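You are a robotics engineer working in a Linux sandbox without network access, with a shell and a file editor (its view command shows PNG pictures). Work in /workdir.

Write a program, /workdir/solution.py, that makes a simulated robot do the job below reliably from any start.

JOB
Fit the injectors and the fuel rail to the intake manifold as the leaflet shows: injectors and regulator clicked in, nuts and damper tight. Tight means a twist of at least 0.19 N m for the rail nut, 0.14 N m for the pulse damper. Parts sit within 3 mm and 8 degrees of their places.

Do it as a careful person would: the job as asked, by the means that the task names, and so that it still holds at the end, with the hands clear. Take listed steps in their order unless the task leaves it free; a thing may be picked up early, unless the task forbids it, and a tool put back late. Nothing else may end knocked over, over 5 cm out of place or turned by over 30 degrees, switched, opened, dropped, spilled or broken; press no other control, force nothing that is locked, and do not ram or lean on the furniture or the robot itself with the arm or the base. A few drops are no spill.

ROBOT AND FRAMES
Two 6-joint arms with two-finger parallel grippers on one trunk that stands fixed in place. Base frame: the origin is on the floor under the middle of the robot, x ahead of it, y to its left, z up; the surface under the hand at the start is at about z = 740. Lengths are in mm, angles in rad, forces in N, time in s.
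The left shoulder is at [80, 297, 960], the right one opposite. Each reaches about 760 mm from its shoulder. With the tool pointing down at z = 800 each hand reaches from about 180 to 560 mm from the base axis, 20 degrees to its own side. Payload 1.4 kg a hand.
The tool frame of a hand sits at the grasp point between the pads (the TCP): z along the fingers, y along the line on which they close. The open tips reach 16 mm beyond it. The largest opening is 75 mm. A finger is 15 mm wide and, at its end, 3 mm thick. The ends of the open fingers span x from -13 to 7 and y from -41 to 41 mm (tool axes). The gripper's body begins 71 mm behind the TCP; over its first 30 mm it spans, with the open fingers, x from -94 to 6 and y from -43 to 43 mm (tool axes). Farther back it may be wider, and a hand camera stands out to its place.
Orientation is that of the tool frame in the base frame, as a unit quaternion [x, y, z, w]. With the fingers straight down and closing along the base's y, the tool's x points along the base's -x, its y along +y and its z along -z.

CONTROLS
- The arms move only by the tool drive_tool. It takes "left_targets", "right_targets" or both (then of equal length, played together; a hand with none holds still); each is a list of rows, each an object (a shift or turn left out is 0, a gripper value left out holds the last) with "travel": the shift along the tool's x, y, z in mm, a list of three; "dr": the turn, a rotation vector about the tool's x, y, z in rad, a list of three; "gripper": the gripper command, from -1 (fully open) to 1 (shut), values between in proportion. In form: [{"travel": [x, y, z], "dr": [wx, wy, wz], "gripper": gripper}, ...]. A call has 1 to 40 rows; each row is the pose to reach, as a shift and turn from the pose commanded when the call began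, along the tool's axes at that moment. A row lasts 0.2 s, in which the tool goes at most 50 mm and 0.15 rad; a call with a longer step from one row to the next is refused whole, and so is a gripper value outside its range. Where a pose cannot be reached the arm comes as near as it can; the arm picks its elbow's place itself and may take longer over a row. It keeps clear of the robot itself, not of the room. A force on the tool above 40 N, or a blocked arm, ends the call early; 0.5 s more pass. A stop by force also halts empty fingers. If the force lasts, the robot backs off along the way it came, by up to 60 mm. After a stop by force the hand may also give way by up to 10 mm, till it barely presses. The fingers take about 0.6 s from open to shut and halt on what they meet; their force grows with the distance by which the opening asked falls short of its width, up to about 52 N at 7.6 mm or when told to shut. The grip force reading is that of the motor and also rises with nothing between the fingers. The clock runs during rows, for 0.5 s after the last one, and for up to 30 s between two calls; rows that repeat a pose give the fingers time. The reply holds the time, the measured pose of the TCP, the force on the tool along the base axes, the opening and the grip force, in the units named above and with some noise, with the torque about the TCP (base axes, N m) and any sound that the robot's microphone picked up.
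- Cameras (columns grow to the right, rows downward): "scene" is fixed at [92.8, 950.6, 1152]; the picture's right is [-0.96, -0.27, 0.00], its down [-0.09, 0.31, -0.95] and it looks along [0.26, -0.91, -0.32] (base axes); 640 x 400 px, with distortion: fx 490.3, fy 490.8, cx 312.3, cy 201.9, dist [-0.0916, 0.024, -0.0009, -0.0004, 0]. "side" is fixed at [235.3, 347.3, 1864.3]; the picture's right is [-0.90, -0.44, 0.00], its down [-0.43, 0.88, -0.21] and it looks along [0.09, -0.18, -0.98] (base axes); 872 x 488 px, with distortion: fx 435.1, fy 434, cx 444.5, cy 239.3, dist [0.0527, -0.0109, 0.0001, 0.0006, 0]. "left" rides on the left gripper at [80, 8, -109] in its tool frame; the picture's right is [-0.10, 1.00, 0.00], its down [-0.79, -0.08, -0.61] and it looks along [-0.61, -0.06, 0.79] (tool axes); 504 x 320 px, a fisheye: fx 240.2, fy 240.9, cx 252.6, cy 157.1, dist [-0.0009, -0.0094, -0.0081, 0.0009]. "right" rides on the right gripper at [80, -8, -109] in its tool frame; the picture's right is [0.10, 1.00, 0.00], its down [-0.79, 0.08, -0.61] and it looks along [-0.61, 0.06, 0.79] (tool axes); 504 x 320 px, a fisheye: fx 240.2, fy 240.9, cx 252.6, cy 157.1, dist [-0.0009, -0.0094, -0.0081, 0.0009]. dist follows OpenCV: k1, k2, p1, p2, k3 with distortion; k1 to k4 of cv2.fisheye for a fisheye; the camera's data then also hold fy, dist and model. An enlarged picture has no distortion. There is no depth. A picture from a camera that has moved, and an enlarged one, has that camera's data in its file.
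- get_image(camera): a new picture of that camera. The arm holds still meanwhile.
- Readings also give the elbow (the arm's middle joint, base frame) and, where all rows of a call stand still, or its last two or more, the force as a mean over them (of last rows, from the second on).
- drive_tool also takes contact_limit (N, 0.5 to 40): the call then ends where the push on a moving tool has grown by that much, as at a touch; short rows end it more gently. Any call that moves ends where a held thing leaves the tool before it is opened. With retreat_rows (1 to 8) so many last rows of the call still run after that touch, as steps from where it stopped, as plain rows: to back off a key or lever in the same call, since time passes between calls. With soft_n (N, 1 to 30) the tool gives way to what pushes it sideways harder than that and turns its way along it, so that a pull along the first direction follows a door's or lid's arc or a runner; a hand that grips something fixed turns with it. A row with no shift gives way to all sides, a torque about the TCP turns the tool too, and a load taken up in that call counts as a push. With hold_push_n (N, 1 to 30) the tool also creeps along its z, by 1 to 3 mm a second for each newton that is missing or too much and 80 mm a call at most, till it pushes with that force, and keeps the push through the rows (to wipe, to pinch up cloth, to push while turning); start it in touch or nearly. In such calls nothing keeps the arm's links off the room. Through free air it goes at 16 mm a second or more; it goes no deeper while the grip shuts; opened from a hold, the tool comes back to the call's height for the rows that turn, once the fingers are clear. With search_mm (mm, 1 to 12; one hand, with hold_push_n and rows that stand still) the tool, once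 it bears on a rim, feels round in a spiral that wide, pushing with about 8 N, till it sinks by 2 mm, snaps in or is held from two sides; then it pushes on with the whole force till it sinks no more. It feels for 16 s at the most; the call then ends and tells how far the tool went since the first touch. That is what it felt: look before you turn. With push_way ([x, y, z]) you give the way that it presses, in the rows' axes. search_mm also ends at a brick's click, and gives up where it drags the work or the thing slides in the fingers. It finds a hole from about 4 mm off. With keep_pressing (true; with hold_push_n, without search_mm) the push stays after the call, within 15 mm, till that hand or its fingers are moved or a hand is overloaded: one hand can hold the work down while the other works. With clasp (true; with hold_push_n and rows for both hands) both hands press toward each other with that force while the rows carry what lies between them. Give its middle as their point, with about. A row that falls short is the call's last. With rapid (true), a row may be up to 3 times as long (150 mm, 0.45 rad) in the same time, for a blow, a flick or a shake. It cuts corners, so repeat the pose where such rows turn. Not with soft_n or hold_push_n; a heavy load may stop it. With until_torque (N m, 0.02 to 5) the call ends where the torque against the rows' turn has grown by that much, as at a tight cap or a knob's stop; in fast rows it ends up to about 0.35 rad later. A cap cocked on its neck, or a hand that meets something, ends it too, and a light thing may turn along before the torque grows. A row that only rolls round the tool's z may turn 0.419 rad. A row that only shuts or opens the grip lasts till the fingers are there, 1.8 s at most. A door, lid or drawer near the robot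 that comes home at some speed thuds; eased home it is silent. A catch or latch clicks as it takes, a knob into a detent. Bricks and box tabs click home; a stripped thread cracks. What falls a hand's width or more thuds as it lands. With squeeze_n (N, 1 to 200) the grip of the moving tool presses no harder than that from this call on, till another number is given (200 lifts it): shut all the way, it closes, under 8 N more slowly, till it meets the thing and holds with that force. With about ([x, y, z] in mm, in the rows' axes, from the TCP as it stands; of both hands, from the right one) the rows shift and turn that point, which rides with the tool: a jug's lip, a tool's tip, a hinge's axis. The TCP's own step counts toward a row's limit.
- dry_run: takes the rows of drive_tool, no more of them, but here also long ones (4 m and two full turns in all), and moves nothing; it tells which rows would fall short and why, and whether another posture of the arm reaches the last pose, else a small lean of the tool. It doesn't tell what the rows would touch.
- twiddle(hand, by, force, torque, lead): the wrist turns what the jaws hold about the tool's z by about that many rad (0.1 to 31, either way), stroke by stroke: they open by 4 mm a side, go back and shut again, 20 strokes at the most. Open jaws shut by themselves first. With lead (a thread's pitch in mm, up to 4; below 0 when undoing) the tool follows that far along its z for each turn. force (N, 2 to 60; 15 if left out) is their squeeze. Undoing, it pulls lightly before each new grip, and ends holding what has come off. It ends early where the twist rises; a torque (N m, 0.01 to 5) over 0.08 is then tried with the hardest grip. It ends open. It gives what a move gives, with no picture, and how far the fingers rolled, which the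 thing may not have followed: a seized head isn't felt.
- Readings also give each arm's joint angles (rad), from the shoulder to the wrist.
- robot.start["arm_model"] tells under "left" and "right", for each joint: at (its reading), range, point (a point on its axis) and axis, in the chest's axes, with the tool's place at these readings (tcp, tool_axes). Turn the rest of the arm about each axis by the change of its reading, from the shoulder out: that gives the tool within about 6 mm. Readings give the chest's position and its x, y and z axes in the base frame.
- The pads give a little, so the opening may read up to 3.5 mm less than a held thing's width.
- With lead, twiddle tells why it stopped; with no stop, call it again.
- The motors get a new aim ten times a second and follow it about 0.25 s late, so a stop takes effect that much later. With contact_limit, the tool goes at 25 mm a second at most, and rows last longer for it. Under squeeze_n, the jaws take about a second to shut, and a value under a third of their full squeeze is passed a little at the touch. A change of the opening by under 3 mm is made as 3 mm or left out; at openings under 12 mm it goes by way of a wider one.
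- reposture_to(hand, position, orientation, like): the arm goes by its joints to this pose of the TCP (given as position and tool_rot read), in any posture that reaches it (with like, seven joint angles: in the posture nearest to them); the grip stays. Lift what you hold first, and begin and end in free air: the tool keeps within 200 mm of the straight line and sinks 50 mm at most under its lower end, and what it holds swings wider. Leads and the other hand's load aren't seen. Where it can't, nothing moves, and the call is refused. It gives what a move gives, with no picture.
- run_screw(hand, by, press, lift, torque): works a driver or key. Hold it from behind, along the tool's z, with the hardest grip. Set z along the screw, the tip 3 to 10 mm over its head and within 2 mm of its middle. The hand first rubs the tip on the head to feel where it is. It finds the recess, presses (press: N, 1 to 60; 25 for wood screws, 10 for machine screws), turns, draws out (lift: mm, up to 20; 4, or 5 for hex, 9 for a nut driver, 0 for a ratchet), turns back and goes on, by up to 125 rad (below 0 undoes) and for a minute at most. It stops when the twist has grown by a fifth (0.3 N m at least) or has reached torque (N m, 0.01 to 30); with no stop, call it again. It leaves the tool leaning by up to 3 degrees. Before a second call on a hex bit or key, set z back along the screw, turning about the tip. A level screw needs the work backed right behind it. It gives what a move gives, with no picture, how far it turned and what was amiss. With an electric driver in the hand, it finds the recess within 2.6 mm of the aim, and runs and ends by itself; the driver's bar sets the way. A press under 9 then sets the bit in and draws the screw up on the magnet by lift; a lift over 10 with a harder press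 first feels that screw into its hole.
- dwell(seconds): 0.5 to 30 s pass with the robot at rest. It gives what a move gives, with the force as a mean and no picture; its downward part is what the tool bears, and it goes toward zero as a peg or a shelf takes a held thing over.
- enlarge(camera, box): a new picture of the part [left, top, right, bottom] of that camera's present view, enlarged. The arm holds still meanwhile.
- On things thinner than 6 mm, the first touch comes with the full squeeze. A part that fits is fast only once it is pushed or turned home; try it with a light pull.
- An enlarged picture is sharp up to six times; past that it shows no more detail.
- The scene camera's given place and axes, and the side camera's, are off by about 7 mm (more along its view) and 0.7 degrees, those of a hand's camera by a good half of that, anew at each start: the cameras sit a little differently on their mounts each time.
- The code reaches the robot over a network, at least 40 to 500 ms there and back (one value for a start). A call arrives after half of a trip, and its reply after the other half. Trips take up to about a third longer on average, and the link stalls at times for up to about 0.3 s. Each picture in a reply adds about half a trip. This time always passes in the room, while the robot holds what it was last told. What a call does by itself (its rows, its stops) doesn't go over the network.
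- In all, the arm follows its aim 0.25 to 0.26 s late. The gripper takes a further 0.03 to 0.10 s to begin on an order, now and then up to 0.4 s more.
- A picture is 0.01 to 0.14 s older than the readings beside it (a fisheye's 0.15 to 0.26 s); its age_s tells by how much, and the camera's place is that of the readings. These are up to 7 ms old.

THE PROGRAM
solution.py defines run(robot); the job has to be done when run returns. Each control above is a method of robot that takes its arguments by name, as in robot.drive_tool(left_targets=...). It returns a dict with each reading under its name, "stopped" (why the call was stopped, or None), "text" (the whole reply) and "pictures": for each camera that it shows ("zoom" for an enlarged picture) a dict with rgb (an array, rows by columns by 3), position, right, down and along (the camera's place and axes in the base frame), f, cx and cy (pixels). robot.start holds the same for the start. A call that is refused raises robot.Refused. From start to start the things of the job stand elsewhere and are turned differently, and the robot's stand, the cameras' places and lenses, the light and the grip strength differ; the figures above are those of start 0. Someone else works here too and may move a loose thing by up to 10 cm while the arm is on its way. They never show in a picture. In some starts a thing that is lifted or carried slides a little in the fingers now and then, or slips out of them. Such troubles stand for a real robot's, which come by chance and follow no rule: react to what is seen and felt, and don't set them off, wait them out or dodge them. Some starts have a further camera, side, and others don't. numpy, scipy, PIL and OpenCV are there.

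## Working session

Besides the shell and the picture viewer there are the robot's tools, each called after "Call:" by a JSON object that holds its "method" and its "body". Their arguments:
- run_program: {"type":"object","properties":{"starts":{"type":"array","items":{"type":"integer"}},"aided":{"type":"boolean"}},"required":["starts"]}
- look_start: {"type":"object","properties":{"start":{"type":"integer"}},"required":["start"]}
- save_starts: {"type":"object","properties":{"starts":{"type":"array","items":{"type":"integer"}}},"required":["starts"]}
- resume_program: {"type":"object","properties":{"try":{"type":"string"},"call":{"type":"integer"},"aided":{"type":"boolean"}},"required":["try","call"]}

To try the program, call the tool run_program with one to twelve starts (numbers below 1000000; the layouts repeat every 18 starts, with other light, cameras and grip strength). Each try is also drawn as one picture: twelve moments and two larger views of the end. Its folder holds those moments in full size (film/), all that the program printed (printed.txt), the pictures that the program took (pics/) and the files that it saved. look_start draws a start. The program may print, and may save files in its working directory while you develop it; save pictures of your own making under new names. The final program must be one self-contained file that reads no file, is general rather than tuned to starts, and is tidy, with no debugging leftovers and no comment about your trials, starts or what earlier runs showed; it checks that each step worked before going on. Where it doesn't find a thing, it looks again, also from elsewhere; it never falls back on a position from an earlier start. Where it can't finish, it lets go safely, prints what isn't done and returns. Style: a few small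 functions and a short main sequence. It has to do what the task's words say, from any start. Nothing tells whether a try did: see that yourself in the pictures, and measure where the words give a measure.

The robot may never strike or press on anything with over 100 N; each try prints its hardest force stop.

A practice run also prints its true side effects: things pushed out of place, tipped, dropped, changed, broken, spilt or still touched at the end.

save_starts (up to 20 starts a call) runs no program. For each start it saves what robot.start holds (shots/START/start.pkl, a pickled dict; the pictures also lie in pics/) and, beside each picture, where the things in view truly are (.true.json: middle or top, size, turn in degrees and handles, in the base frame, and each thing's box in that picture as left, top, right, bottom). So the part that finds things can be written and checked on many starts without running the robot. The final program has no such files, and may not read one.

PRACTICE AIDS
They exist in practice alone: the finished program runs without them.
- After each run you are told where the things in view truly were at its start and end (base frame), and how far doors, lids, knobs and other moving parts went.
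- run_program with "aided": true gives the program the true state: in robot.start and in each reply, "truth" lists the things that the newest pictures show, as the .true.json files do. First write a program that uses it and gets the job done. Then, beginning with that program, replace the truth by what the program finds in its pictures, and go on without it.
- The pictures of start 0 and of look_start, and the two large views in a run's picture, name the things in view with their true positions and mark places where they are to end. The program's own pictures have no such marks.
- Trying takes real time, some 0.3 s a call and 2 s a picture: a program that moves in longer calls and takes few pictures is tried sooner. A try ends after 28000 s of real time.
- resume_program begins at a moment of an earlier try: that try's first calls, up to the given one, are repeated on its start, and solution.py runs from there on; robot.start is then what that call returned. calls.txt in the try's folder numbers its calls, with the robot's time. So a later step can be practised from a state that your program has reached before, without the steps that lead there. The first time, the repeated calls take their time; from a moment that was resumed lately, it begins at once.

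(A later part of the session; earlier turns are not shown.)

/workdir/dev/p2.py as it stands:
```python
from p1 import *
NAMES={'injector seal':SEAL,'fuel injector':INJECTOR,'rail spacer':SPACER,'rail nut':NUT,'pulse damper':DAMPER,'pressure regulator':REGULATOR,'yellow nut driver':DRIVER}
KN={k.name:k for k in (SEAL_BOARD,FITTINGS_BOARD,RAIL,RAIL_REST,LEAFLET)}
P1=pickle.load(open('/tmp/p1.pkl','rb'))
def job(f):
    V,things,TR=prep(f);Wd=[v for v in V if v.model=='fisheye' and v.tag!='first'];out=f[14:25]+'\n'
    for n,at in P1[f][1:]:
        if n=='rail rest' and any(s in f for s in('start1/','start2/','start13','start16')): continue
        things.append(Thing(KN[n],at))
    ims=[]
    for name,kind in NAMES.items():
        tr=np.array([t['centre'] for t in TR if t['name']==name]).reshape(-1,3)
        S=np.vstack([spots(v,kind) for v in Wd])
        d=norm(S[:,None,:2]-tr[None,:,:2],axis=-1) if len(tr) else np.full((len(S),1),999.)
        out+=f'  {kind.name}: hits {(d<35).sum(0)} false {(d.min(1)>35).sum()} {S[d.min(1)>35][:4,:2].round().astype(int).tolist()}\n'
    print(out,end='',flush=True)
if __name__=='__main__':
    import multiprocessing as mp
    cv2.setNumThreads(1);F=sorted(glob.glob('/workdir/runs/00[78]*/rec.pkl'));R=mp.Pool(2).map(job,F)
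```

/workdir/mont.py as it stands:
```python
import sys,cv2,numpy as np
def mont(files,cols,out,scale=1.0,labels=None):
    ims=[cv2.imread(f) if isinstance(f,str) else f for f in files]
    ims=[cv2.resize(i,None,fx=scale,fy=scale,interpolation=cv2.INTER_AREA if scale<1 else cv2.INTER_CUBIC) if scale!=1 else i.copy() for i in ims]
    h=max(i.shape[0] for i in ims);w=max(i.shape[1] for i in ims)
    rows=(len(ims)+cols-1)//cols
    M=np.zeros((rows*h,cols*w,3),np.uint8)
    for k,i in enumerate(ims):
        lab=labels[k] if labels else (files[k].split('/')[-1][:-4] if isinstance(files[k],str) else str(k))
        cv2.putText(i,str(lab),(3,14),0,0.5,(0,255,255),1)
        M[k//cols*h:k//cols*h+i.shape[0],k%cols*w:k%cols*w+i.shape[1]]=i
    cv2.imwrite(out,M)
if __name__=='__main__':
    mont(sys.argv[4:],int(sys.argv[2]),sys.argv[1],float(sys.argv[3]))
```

```bash
cd /workdir; cat src/j_handle.py dev/tail_common.py dev/trace.py dev/e1.py build.sh res.sh dev/ed.py; ls runs; ls runs/013*/ runs/013*/*
```

```text
# ---------------------------------------------------------------- taking and carrying

def pictures_of(arm, thing):
    arm.rest()
    if thing.kind is RAIL:
        return [arm.picture(), arm.picture(thing.middle, 150)]
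    return [arm.picture(thing.middle, 2 * thing.shape.reach + 35)]


def look(arm, thing, doubt):
    """Measures a thing that the hand is about to grip, and which is in doubt by so many mm."""
    views, kind, before = pictures_of(arm, thing), thing.kind, thing.at
    slack = 0.05 if thing.arm or kind in LEANING else 0.012
    quality, at = refine(views, thing, [doubt] * 3 + [slack, slack, 0.06], [2 * doubt, doubt, 1.2])
    if quality < SEEN + 0.05:
        for shift in grid([-1, 1], [-1, 1], [0]) * doubt * 1.5:
            thing.put(shifted(before, shift))
            quality, at = max((quality, at), refine(views, thing, [doubt] * 3 + [0.08] * 3, [3 * doubt, doubt, 1.2]),
                              key=lambda found: found[0])
    thing.put(at if quality > SEEN - 0.1 else before)
    if quality <= SEEN - 0.1:
        raise Lost(thing)


def grip(arm, thing, grasp, width):
    """Shuts the fingers on a thing, looking at it on the way in."""
    arm.jaws(width + SLACK)
    move(arm, thing.at @ grasp @ pose(-Z * BACK))
    for doubt, back in ((4, 14), (1.5, 0)):
        look(arm, thing, doubt)
        arm.slide(thing.at @ grasp @ pose(-Z * back), 0.5, 0.8)
    arm.jaws(0, thing.kind.squeeze)
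    if not -5 < arm.gap - width < 3:
        let_go(arm, width)
        raise Trouble(f"the {arm.side} hand did not get the {thing.kind.name}")


def take(arm, thing, grasp, width):
    thing.arm, thing.hold, arm.load, arm.width = arm, inverse(grasp), thing, width


def let_go(arm, width):
    """Opens the fingers and draws the hand back."""
    if arm.load and arm.load.arm is arm:
        arm.load.rest, arm.load.arm = arm.load.at, None
    arm.load = None
    arm.jaws(width + SLACK)
    arm.slide(arm.at @ pose(-Z * BACK), 0.6)


def check_hold(arm, views=None):
    """Measures how the thing sits in the fingers. From one side alone, its distance is hard to tell."""
    thing, stereo = arm.load, bool(views)
    spine = (thing.at @ thing.kind.spine)[:3, 2]
    axes = frame(apply(arm.at, PINCH), spine, np.cross(arm.at[:3, 1], spine))
    spread = [2, 1, 2, 0.02, 0.06, 0.08] if stereo else [0.5, 0.3, 0.5, 0.02, 0.05, 0.08]
    quality, at = refine(views or pictures_of(arm, thing), thing, spread, [5, 2.5, 1], axes, 0.15)
    thing.hold = inverse(arm.at) @ at
    return quality


def pick_up(arm, thing, grasp, width):
    park(arm.other)
    grip(arm, thing, grasp, width)
    take(arm, thing, grasp, width)
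    arm.slide(shifted(arm.at, Z * LIFT), 0.4)
    check_hold(arm)


def hand_over(arm, place, grasp, width):
    thing = arm.load
    move(arm, place @ inverse(thing.hold))
    check_hold(arm)
    grip(arm.other, thing, grasp, width)
    take(arm.other, thing, grasp, width)
    let_go(arm, arm.width)
    park(arm)
    check_hold(arm.other)


def line_up(arm, seat, entry):
    """Brings the held thing to just over the height at which it enters its seat, seen by both hands' cameras."""
    thing, watcher = arm.load, arm.other
    mouth = apply(seat, Z * entry)
    marks = apply(seat, STUDS + Z * (entry + 25)) if thing.kind is RAIL else [apply(seat, Z * entry + thing.shape.middle)]
    size = min(2 * thing.shape.reach + 50, 150)
    park(watcher)
    move(arm, shifted(seat, Z * (entry + 10)) @ inverse(thing.hold))
    post = vantage(watcher, mouth + Z * 10, 280, 0.5, [(arm.at @ arm.mount)[:3, 3]], thing)
    if post is not None:
        move(watcher, post)
        locate(watcher, marks, size)
    for height in (entry + 4, entry + 1.5):
        views = locate(arm, marks, size)[1:] + [watcher.picture(mark, size) for mark in marks if post is not None]
        check_hold(arm, views)
        arm.slide(shifted(seat, Z * height) @ inverse(thing.hold), 0.5, 0.4)


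def set_down(arm, place):
    line_up(arm, place, 0)
    arm.slide(shifted(place, -Z * 0.5) @ inverse(arm.load.hold), 0.3)
    let_go(arm, arm.width)


def fetch(bench, things, seats, entry, sweep=0.0):
    """Gets one of the things into a hand that can fit it to one of the seats. Returns that arm and seat."""
    plan = Plan(bench, things[0], seats, entry + 20, sweep)
    for _ in range(7):
        arm = next((thing.arm for thing in things if thing.arm), None)
        if arm is None:
            (cost, arm, grasp, width), thing = min(((plan.pick(thing), thing) for thing in things), key=lambda way: way[0][0])
            if cost == NEVER:
                break
            plan.thing, things = thing, [thing]
            pick_up(arm, thing, grasp, width)
        grasp = inverse(arm.load.hold)
        costs = plan.finishing(arm, grasp[None], arm.width)[:, 0]
        onward, place, taking = plan.passing(arm, grasp, arm.width) if costs.min() > PASSING else (NEVER, None, None)
        if costs.min() < onward:
            return arm, plan.seats[costs.argmin()]
        if onward == NEVER:
            break
        if taking is None:
            set_down(arm, place)
        else:
            hand_over(arm, place, plan.tools[taking], plan.widths[taking])
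    raise Trouble(f"there is no way to bring the {plan.kind.name} to its place")


# ================================================================ DEV ONLY
import pickle, time, traceback, base64, os
np.set_printoptions(suppress=True, precision=2, linewidth=190)
LOG = open("log.txt", "a")
T0 = time.time()
DEG = np.array([1, 1, 1, 57.3, 57.3, 57.3])
class Counted:
    n = 0
    def __init__(self, robot): self.robot, self.start, self.Refused, self.t, self.truth, self.pics = robot, robot.start, robot.Refused, 0, robot.start.get('truth'), 0
    def __getattr__(self, name):
        def call(**k):
            Counted.n += 1
            r = getattr(self.robot, name)(**k)
            self.t = r.get('time_s', self.t); self.last = r
            if r.get('truth'): self.truth = r['truth']
            txt = r.get('text', '')
            if r.get('stopped') or 'sound' in txt or 'heard' in txt or 'click' in txt or 'thud' in txt or 'crack' in txt:
                log('   !!', name, r.get('stopped'), {a: b for a, b in r.items() if a.startswith('sound')}, [l for l in txt.split('\n') if not l.startswith(('left', 'right', 'chest', 'time'))][:4])
            return r
        return call
def log(*a):
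    print(f"[{Counted.n:4d} {time.time()-T0:5.0f}]", *a, file=LOG, flush=True)
def truth(reply, name):
    return [t for t in (reply.get("truth") or []) if t["name"] == name]
KINDS = {k.name: k for k in list(globals().values()) if isinstance(k, Kind)}
def save(bench, tag):
    arms = [{k: v for k, v in a.__dict__.items() if k not in ('robot', 'things', 'other', 'load', 'reply', 'whole')} for a in bench.arms]
    lens = [{k: v for k, v in a.whole.__dict__.items() if k in ('model', 'dist', 'focal', 'centre', 'size')} for a in bench.arms]
    things = [dict({k: v for k, v in t.__dict__.items() if k not in ('shape',)}, kind=t.kind.name, arm=t.arm and t.arm.side) for t in bench.things]
    os.makedirs('st', exist_ok=True)
    pickle.dump((Counted.n, arms, lens, things), open(f'st/{Counted.n:04d}_{tag}.pkl', 'wb'))
def restore(robot, blob):
    n, arms, lens, things = pickle.loads(blob); Counted.n = n
    b = Bench.__new__(Bench); b.things, b.views, b.arms = [], [], []
    for d, l in zip(arms, lens):
        a = Arm.__new__(Arm); a.__dict__.update(d); a.robot, a.things, a.load = robot, b.things, None
        a.whole = View.__new__(View); a.whole.__dict__.update(l); b.arms.append(a)
    b.arms[0].other, b.arms[1].other = b.arms[::-1]
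    for d in things:
        t = Thing(KINDS[d['kind']], d['rest']); t.__dict__.update(d, kind=t.kind, arm=d['arm'] and b.arms[d['arm'] == 'right'])
        if t.arm: t.arm.load = t
        b.things.append(t)
    b.manifold = b.things[0]
    return b
def draw(view, items, col=(0, 255, 255), step=1.0):
    im = view.rgb[..., ::-1].copy()
    for shape, T, screens in items:
        o = Outline(view, shape, inverse(view.at) @ T, screens, 3, step)
        for x, y in o.origin.round().astype(int): im[y, x] = col
    return im
def snap(view, tag, things=None):
    os.makedirs('ov', exist_ok=True)
    ts = view.arm.things if things is None else things
    im = draw(view, [(t.shape, t.at, screens_for(view, t)) for t in ts] + [(view.hand[0][0], view.at @ view.hand[0][1], [])], step=1.0 if view.model != 'fisheye' else 3)
    cv2.imwrite(f'ov/{Counted.n:04d}_{tag.replace(" ", "_")}.jpg', im, [cv2.IMWRITE_JPEG_QUALITY, 92])
def rel(bench, at):
    d = inverse(bench.manifold.at) @ at
    return f'{d[:3,3].round(1)} z{d[:3,2].round(2)} x{d[:3,0].round(2)}'
def traced(name, after, before=None):
    f = globals()[name]
    def g(*a, **k):
        if before: before(*a, **k)
        r = f(*a, **k); after(r, *a, **k); return r
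    globals()[name] = g
B=[None];VW=[None]
def st(arm,tag=''):
    b=B[0];t=arm.load
    log('   ',tag,arm.side,'tcp',apply(inverse(b.manifold.at),apply(arm.at,PINCH)).round(1),'F',arm.force,'M',arm.moment,'gap',arm.gap,('load '+rel(b,t.at)) if t else '')
def tru(name):
    log('    truth',name,[(t['centre'],t['yaw'],t['tilt']) for t in (B[0].arms[0].robot.truth or []) if t['name']==name])
def _ref(r,views,thing,*a,**k): VW[0]=(r[0],views)
traced('refine',_ref)
PRE=[None]
def keep(views,thing):
    if len({v.arm for v in views})>1:
        os.makedirs('kv',exist_ok=True)
        pickle.dump((thing.kind.name,thing.at,[(t.kind.name,t.at) for t in B[0].things if t is not thing],[dict(side=v.arm.side,tag='',rgb=cv2.imencode('.png',v.rgb)[1],d={k:x for k,x in v.__dict__.items() if k not in('rgb','smooth','arm','hand')},gap=v.arm.gap,mount=v.arm.mount,other=v.arm.other.at,ogap=v.arm.other.gap,grey=v.arm.grey) for v in views]),open(f'kv/{Counted.n:04d}.pkl','wb'))
def _look(r,arm,thing,doubt):
    log('  look',arm.side,thing.kind.name,f'{VW[0][0]:.2f}','moved',(thing.middle-PRE[0]).round(1),rel(B[0],thing.at));snap(VW[0][1][-1],'look',[thing])
traced('look',_look,lambda arm,thing,d:PRE.__setitem__(0,thing.middle))
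def _hold(r,arm,views=None):
    d=difference(PRE[0],arm.load.hold)*DEG;log('  hold',arm.side,f'{r:.2f}',d.round(1),'gap',arm.gap);[snap(v,f'hold{i}') for i,v in enumerate(VW[0][1])];keep(VW[0][1],arm.load)
traced('check_hold',_hold,lambda arm,views=None:PRE.__setitem__(0,arm.load.hold))
traced('locate',lambda r,arm,*a:log('  locate',arm.side,f'{arm.sure:.2f}',(arm.at[:3,3]-PRE[0]).round(1)),lambda arm,*a:PRE.__setitem__(0,arm.at[:3,3]))
def _gr(arm,thing,g,w):
    g=inverse(thing.kind.spine)@g;log('grip',arm.side,thing.kind.name,f'h{apply(g,PINCH)[2]:.0f} t{np.arccos(-g[2,2]):.2f}',rel(B[0],thing.at))
traced('grip',lambda r,arm,*a:st(arm,'gripped'),_gr)
def still(arm,n=3,**o):
    r=arm.robot.drive_tool(**{arm.side+'_targets':[{}]*n},**o);arm.note(r);return r
def way(arm): return (-arm.at[2,:3]).tolist()
def run(robot):
    robot=Counted(robot);bench=B[0]=restore(robot,BLOB) if 'BLOB' in globals() else Bench(robot)
    try: body(bench)
    except Exception: log(traceback.format_exc());print(traceback.format_exc()[-300:])
    save(bench,'end')
def body(b):
    seats=b.manifold.at@pose(PORTS+Z*42)
    for n in range(4):
        arm,seat=fetch(b,[t for t in b.all(SEAL) if not t.fitted],seats,5);t=arm.load
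        seats=seats[norm(seats[:,:2,3]-seat[:2,3],axis=1)>5]
        line_up(arm,seat,5);st(arm,'lined');save(b,'lined')
        for h in (2,0):
            arm.slide(shifted(seat,Z*h)@inverse(t.hold),.3);st(arm,f'h{h}')
        let_go(arm,arm.width);t.fitted=True
        def see():
            vs=[a.picture(t.middle,70) for a in (arm,arm.other)];q,t.rest=refine(vs,t,[2,2,4,.1,.1,.1],[6,3,1],play=.5);log('  see',q,rel(b,t.at));[snap(v,f'see{i}') for i,v in enumerate(vs)];tru('injector seal')
        see()
        if n%2: continue
        tool=shifted(arm.at,apply(t.at,[0,0,13])-apply(arm.at,[1,0,15.5])+Z*4)
        arm.jaws(12);arm.slide(tool,.5,.5);st(arm,'over')
        r=still(arm,5,hold_push_n=15,push_way=way(arm));st(arm,'pushed')
        arm.slide(shifted(arm.at,Z*40));arm.jaws(50);see()
#!/bin/bash
cd /workdir
if [ -n "$1" ]; then cat src/*.py dev/tail_common.py "$@" > solution.py; else cat src/*.py > solution.py; fi
python3 -m py_compile solution.py && wc -l solution.py
#!/bin/bash
# res.sh state.pkl tail...
cd /workdir; f=$(ls $1 | tail -1); shift
python3 -c "import base64,sys;print('BLOB=base64.b64decode(%r)'%base64.b64encode(open('$f','rb').read()))" > /tmp/blob.py
./build.sh /tmp/blob.py dev/trace.py "$@"; echo $f
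def sub(p,*pairs):
    p='/workdir/'+p;s=open(p).read()
    for a,b in pairs:
        assert a in s,(p,a)
        s=s.replace(a,b)
    open(p,'w').write(s)
def func(p,name,new):
    import re
    p='/workdir/'+p;s=open(p).read()
    m=re.search(r'^( *)(def|class) '+name+r'\b.*\n(?:(?:\1 +.*)?\n)*',s,re.M);assert m,name
    tail=len(m.group(0))-len(m.group(0).rstrip('\n'))
    open(p,'w').write(s[:m.start()]+(new.strip('\n')+'\n'*tail if new.strip() else '')+s[m.end():])
002_start0
003_start14
004_start0
005_start0
006_start0
007_start0
008_start1
008_start10
008_start12
008_start13
008_start15
008_start16
008_start2
008_start5
008_start8
008_start9
009_start0
009_start16
009_start2
009_start9
010_start0
011_start0
011_start15
011_start16
011_start2
011_start5
011_start9
012_start0
013_start0
runs/013_start0/calls.txt
runs/013_start0/film.png
runs/013_start0/log.txt
runs/013_start0/printed.txt
runs/013_start0/solution.py

runs/013_start0/:
calls.txt
film
film.png
kv
log.txt
ov
pics
printed.txt
solution.py
st

runs/013_start0/film:
00_238s.png
01_252s.png
02_265s.png
03_280s.png
04_295s.png
05_314s.png
06_314s.png
07_334s.png
08_352s.png
09_371s.png
10_392s.png
11_401s.png

runs/013_start0/kv:
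0155.pkl
0162.pkl
0209.pkl
0218.pkl

runs/013_start0/ov:
0134_look.jpg
0140_look.jpg
0146_hold0.jpg
0155_hold0.jpg
0155_hold1.jpg
0162_hold0.jpg
0162_hold1.jpg
0170_see0.jpg
0170_see1.jpg
0180_see0.jpg
0180_see1.jpg
0185_look.jpg
0192_look.jpg
0198_hold0.jpg
0209_hold0.jpg
0209_hold1.jpg
0218_hold0.jpg
0218_hold1.jpg
0229_see0.jpg
0229_see1.jpg
0235_look.jpg
0242_look.jpg
0249_hold0.jpg

runs/013_start0/pics:
158_zoom.json
158_zoom.png
164_zoom.json
164_zoom.png
170_zoom.json
170_zoom.png
177_zoom.json
177_zoom.png
181_right.json
181_right.png
182_zoom.json
182_zoom.png
184_left.json
184_left.png
185_zoom.json
185_zoom.png
186_zoom.json
186_zoom.png
192_left.json
192_left.png
193_zoom.json
193_zoom.png
194_zoom.json
194_zoom.png
201_zoom.json
201_zoom.png
202_zoom.json
202_zoom.png
212_zoom.json
212_zoom.png
213_zoom.json
213_zoom.png
219_zoom.json
219_zoom.png
226_zoom.json
226_zoom.png
232_zoom.json
232_zoom.png
239_right.json
239_right.png
240_zoom.json
240_zoom.png
242_left.json
242_left.png
243_zoom.json
243_zoom.png
244_zoom.json
244_zoom.png
252_left.json
252_left.png
253_zoom.json
253_zoom.png
254_zoom.json
254_zoom.png
264_zoom.json
264_zoom.png
265_zoom.json
265_zoom.png
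272_zoom.json
272_zoom.png
279_zoom.json
279_zoom.png
287_zoom.json
287_zoom.png

runs/013_start0/st:
0164_lined.pkl
0223_lined.pkl
0251_end.pkl
```

View /workdir/start0/pics/000_scene.png

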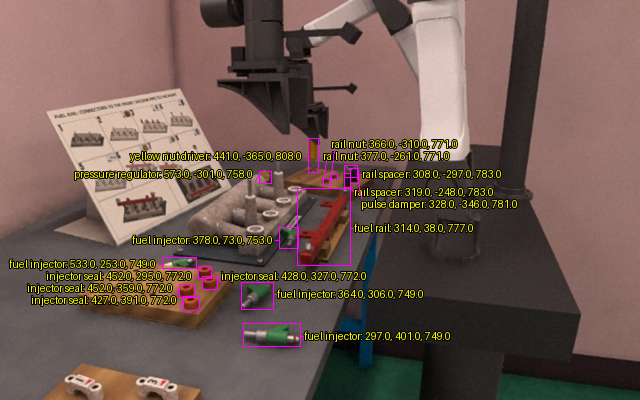

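```bash
cd /workdir; cat runs/013_start0/log.txt | cut -c1-220; cat dev/lib.py dev/dimfit.py dev/p3.py
```

```text
[ 129     3] grip left seal h13 t0.00 [ 25.5 299.8  24.4] z[-0.01 -0.    1.  ] x[-1.   -0.   -0.01]
[ 134     7]   look left seal 0.81 moved [-1.2 -0.5  2.1] [ 24.3 299.3  26.6] z[-0.  0.  1.] x[-1.  0. -0.]
[ 140    10]   look left seal 0.81 moved [-0.1  1.4  0.2] [ 24.2 300.6  26.8] z[-0.  0.  1.] x[-1.  0. -0.]
[ 143    11]     gripped left tcp [ 24.1 301.4  40. ] F [-0.2  0.2 -0.2] M [-0.02 -0.02 -0.06] gap 20.8 
[ 146    13]   hold left 0.77 [-0.3  1.6 -1.   0.5 -0.2  2. ] gap 20.8
[ 151    20]   locate right 0.71 [ 0.8  0.9 -0.2]
[ 154    23]   locate left 0.64 [-2.1 -1.6  0.3]
[ 155    24]   hold left 0.67 [ 0.1 -0.6  1.  -0.3 -0.3  0.1] gap 20.8
[ 161    28]   locate left 0.62 [-2.1  0.1 -0.6]
[ 162    29]   hold left 0.64 [ 0.4 -0.3  0.6  0.3 -0.3 -0.2] gap 20.8
[ 164    31]     lined left tcp [ 0.6 44.6 60.9] F [ 2.  -2.3 -1.1] M [0.   0.03 0.  ] gap 20.8 load [ 0.  44.2 48.5] z[0. 0. 1.] x[-0.71  0.71 -0.  ]
[ 165    32]     h2 left tcp [ 1.2 43.7 58.2] F [-1.5  1.2  2.9] M [ 0.01 -0.02  0.04] gap 20.8 load [ 0.7 43.3 45.8] z[-0.  0.  1.] x[-0.71  0.71 -0.01]
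[ 166    32]     h0 left tcp [ 1.3 44.5 54.7] F [ 0.9 -1.2  3.8] M [ 0.02  0.06 -0.03] gap 20.8 load [ 0.8 44.2 42.3] z[-0. -0.  1.] x[-0.71  0.71  0.  ]
[ 170    35]   see 0.7170412835744521 [-0.3 42.9 43.2] z[ 0.01 -0.01  1.  ] x[-0.71  0.71  0.01]
[ 170    35]     truth injector seal [([427.0, 391.0, 772.0], -90.0, 0), ([452.0, 359.0, 772.0], -90.0, 0), ([428.0, 327.0, 772.0], -90.0, 0), ([426.0, 44.0, 789.0], -135.0, 0)]
[ 175    37]     over left tcp [ 0.2 42.6 65.7] F [-2.6  2.2  0.4] M [-0.02  0.01 -0.01] gap 11.9 
[ 176    38]     pushed left tcp [-0.2 43.  57.7] F [-3.9  1.  14.8] M [0.07 0.11 0.01] gap 11.9 
[ 180    40]   see 0.7318169258859679 [-0.1 43.  42.6] z[0.02 0.   1.  ] x[-0.71  0.71  0.01]
[ 180    41]     truth injector seal [([427.0, 391.0, 772.0], -90.0, 0), ([452.0, 359.0, 772.0], -90.0, 0), ([428.0, 327.0, 772.0], -90.0, 0), ([426.0, 44.0, 789.0], -135.0, 0)]
[ 181    44] grip left seal h13 t0.00 [ 24.4 363.6  24.7] z[-0.01 -0.01  1.  ] x[-1.   -0.   -0.01]
[ 185    47]   look left seal 0.13 moved [-12.1   0.8  -3.4] [ 12.1 364.6  21.3] z[ 0.02 -0.03  1.  ] x[-1.   -0.    0.02]
[ 192    49]   look left seal 0.80 moved [-1.  -1.6  0.5] [ 11.1 363.   21.8] z[ 0.02 -0.02  1.  ] x[-1.   -0.01  0.02]
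[ 195    51]     gripped left tcp [ 12.3 362.1  35. ] F [-2.3  0.  -0.2] M [0.04 0.01 0.01] gap 20.0 
[ 198    53]   hold left 0.71 [-0.3  0.2 -1.8  0.8  1.4  0.2] gap 20.0
[ 205    63]   locate right 0.67 [-0.   1.6 -1.3]
[ 208    66]   locate left 0.40 [-0.1  0.7 -0.6]
[ 209    67]   hold left 0.55 [-0.1  0.  -0.2 -0.3  0.2  0. ] gap 20.0
[ 217    73]   locate left 0.38 [-0.6  0.6 -0.3]
[ 218    74]   hold left 0.55 [-0.2  3.3 -5.   2.3 -0.2 -0.2] gap 20.0
[ 223    77]     lined left tcp [ -2.3 130.3  69.5] F [ 0.5 -0.9  0. ] M [0.01 0.02 0.01] gap 20.0 load [ -0.5 132.3  49.4] z[-0.  0.  1.] x[ 0.71 -0.71  0.  ]
[ 224    78]     h2 left tcp [ -1.5 129.7  65. ] F [-1.5  0.3  0.6] M [0.01 0.02 0.04] gap 20.0 load [  0.3 131.7  44.9] z[-0.  0.  1.] x[ 0.71 -0.71  0.  ]
[ 225    79]     h0 left tcp [ -1.9 130.3  61.4] F [ 1.  -0.7  0.5] M [-0.01  0.04  0.01] gap 20.0 load [ -0.3 132.4  41.4] z[ 0.01 -0.    1.  ] x[ 0.71 -0.71 -0.01]
[ 229    81]   see 0.3556669583606103 [  1.4 137.   38.5] z[ 0.03 -0.32  0.95] x[ 0.71 -0.66 -0.24]
[ 229    81]     truth injector seal [([427.0, 391.0, 772.0], -90.0, 0), ([428.0, 131.0, 793.0], 51.0, 31), ([428.0, 327.0, 772.0], -90.0, 0), ([426.0, 44.0, 789.0], -135.0, 0)]
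[ 231    85] grip left seal h13 t0.00 [  0.4 396.1  24.8] z[-0.03 -0.02  1.  ] x[-1.    0.02 -0.03]
[ 235    88]   look left seal 0.13 moved [-14.4  -1.2   4.2] [-14.6 394.6  29. ] z[0.06 0.03 1.  ] x[-1.    0.02  0.06]
[ 242    91]   look left seal 0.33 moved [-2.8 -1.8 -8.3] [-17.2 393.1  20.8] z[ 0.02 -0.01  1.  ] x[-1.    0.02  0.02]
[ 246    93]     gripped left tcp [-15.8 393.4  34.2] F [-1.1 -0.5  0.4] M [-0.02  0.02  0.  ] gap 20.8 
[ 249    96]   hold left 0.79 [-1.  -0.5 -1.  -0.5  0.5 -0.7] gap 20.8
[ 251   102] Traceback (most recent call last):
  File "solution.py", line 1656, in run
    try: body(bench)
         ~~~~^^^^^^^
  File "solution.py", line 1664, in body
    line_up(arm,seat,5);st(arm,'lined');save(b,'lined')
    ~~~~~~~^^^^^^^^^^^^
  File "solution.py", line 1524, in line_up
    move(watcher, post)
    ~~~~^^^^^^^^^^^^^^^
  File "solution.py", line 790, in move
    raise Trouble(f"the {arm.side} arm finds no free way")
<run_path>.Trouble: the right arm finds no free way

import glob,pickle,sys,os,json
sys.path.insert(0,'/workdir')
from mont import mont
for f in sorted(glob.glob('/workdir/src/*.py')): exec(compile(open(f).read(),f,'exec'))
np.set_printoptions(suppress=True,precision=2,linewidth=170)
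def draw(view,items,im=None,k=1,col=(0,255,255),step=1.0,screens=()):
    if im is None: im=cv2.resize(view.rgb[...,::-1],None,fx=k,fy=k,interpolation=cv2.INTER_CUBIC) if k!=1 else view.rgb[...,::-1].copy()
    for shape,T in items:
        o=Outline(view,shape,inverse(view.at)@T,[(s,inverse(view.at)@t) for s,t in screens],3,step)
        for p in (o.origin+.5)*k-.5:
            x,y=int(round(p[0])),int(round(p[1]))
            if 0<=y<im.shape[0] and 0<=x<im.shape[1]: im[y,x]=col
    return im
def tri(obs):
    A=np.zeros((3,3));b=np.zeros(3)
    for v,p in obs:
        r=v.rays([p])[0];M=np.eye(3)-np.outer(r,r);A+=M;b+=M@v.at[:3,3]
    x=np.linalg.solve(A,b)
    return x,[round(float(norm(v.project(x)-p)),1) for v,p in obs]
class Bag: pass
def load_rec(path):
    rec,man,TR=pickle.load(open(path,'rb'));out=[]
    for r in rec:
        v=View.__new__(View);v.__dict__.update(r['d']);v.rgb=cv2.imdecode(r['rgb'],1)
        v.smooth=cv2.GaussianBlur(np.log(v.rgb.astype(np.float32)+12),(0,0),.8)
        v.tag=r['tag'];v.hand=[(fingers(round(r['gap'])),inverse(r['mount']))];v.arm=Bag();v.arm.side=r['side'];v.arm.things=[];v.arm.mount=r['mount'];v.arm.other=Bag();v.arm.other.at=r['other'];v.arm.other.gap=75
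        out.append(v)
    return out,man,TR
from lib import *
def dimfit(place,x,prior,sched,step=2.0,verbose=True):
    """place(x)-> list of (view, shape, local, screens)"""
    x0=x.copy()
    for span,sig in sched:
        items=place(x);O=[Outline(v,sh,l,sc,span,step) for v,sh,l,sc in items]
        def moved(x):
            out=[]
            for o,n,(v,sh,l,sc) in zip(O,N,place(x)):
                eye=inverse(l)[:3,3];P=np.vstack([s.outline(eye,step)[0] for s in sh])
                if len(P)!=n: out.append(np.zeros(len(o.points)));continue
                out.append(((v.pixels(apply(l,P[o.index]))-o.origin)*o.normal).sum(1))
            return np.concatenate(out)
        N=[sum(len(s.outline(inverse(l)[:3,3],step)[0]) for s in sh) for v,sh,l,sc in items]
        Jm=np.array([moved(x+np.eye(len(x))[i]*prior[i]*1e-3)/(1e-3) for i in range(len(x))]).T
        d=np.zeros(len(x));cut=np.cumsum([len(o.points) for o in O])[:-1]
        for sg in np.geomspace(max(span/2,sig),sig,12):
            pr=[o.pull(m,sg) for o,m in zip(O,np.split(Jm@d,cut))]
            g=np.concatenate([p[0] for p in pr]);w0=np.concatenate([p[1] for p in pr]);w=w0/sg**2*.5
            Hs=Jm.T@(Jm*w[:,None])+np.eye(len(x))
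            d+=np.linalg.solve(Hs,Jm.T@(w*g)-(d+(x-x0)/prior))
        x=x+d*prior
        if verbose:print('span',span,'n',len(g),'w',round(w0.mean(),2),'rms',round(np.sqrt((w0*g*g).sum()/w0.sum()),2))
    return x,np.sqrt(np.diag(np.linalg.inv(Hs)))*prior
class D(dict):
    __getattr__=dict.__getitem__
from p2 import *
PINS={SEAL:(SEAL_BOARD,[(-85,48),(-61,16),(-85,-16),(-61,-48)]),SPACER:(FITTINGS_BOARD,[(-75,45.5),(-75,-4.5)]),NUT:(FITTINGS_BOARD,[(-15,45.5),(-15,-4.5)]),DAMPER:(FITTINGS_BOARD,[(-45,-47)]),DRIVER:(FITTINGS_BOARD,[(69.5,-42)])}
def hsv(v,P):
    r,g,b=(sample(v.smooth,v.project(P)[None])[0]-v.arm.grey).T
    return np.c_[np.degrees(np.arctan2(g-b,r-g)),np.hypot(g-b,r-g),(r+g+b)/3]
def job(f):
    V,things,TR=prep(f);Wd=[v for v in V if v.model=='fisheye' and v.tag!='first'];out=f[14:25]
    for n,at in P1[f][1:]:
        if n=='rail rest' and any(s in f for s in('start1/','start2/','start13','start16')): continue
        things.append(Thing(KN[n],at))
    Zs=[v for v in V if v.tag=='zoom'];ims=[];C={}
    for name,kind in NAMES.items():
        tr=np.array([t['centre'] for t in TR if t['name']==name]).reshape(-1,3);out+=f' |{kind.name[:4]}'
        if kind in PINS:
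            b=next(t for t in things if t.kind is PINS[kind][0]);h=BOARD_TOP+kind.paint[:,2].mean()
            S=np.array([apply(b.at,[s*x,s*y,h]) for s in(1,-1) for x,y in PINS[kind][1]])
        else: S=np.vstack([spots(v,kind) for v in Wd])
        for c in tr:
            p=S[norm(S-c,axis=1).argmin()]
            if not Zs: continue
            v=min(Zs,key=lambda v:norm(v.project(p)-v.size/2)+1000*(v.arm.side!=('left' if p[1]>0 else 'right')))
            if not v.inside(v.project(p),20): out+=' -';continue
            t=time.time();q,at=identify([v],kind,scan(v,kind,p,kind.rests)[:4]);out+=f' {q:.2f}'
            if at is None: continue
            im=draw(v,[(kind.shape,at)],step=1.5);u=np.clip(v.project(p).astype(int),130,373);r=130 if kind in(INJECTOR,DRIVER) else 80
            ims.append(cv2.resize(im[u[1]-r:u[1]+r,u[0]-r:u[0]+r],(150,150),interpolation=cv2.INTER_AREA))
            if q>.45: C.setdefault(kind.name,[]).append(hsv(v,apply(at,kind.paint)))
    print(out,flush=True)
    for v in Zs:
        P=apply(things[2].at,grid(np.arange(0,90,7.),np.arange(-60,60,7.),[26]));P=P[in_sight(v,P)]
        if len(P): C.setdefault('wood',[]).append(hsv(v,P))
    return (ims+[np.zeros((150,150,3),'u1')]*15)[:15],C
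if __name__=='__main__':
    import multiprocessing as mp
    cv2.setNumThreads(1);F=sorted(glob.glob('/workdir/runs/00[78]*/rec.pkl'));R=mp.Pool(2).map(job,F)
    mont(sum([r[0] for r in R],[]),15,'/tmp/a.png',.85,['']*200)
    for k in R[0][1]:
        A=[np.vstack(r[1][k]) for r in R if k in r[1]]
        print(k,np.percentile(np.vstack(A),[5,25,50,75,95],axis=0).T.round(2).tolist())
```

```bash
cd /workdir; python3 mont.py /tmp/a.png 3 1.0 runs/013_start0/ov/0155_hold0.jpg runs/013_start0/ov/0155_hold1.jpg runs/013_start0/ov/0162_hold0.jpg runs/013_start0/pics/185_zoom.png runs/013_start0/pics/184_left.png runs/013_start0/pics/182_zoom.png
```

```text
(no output)
```

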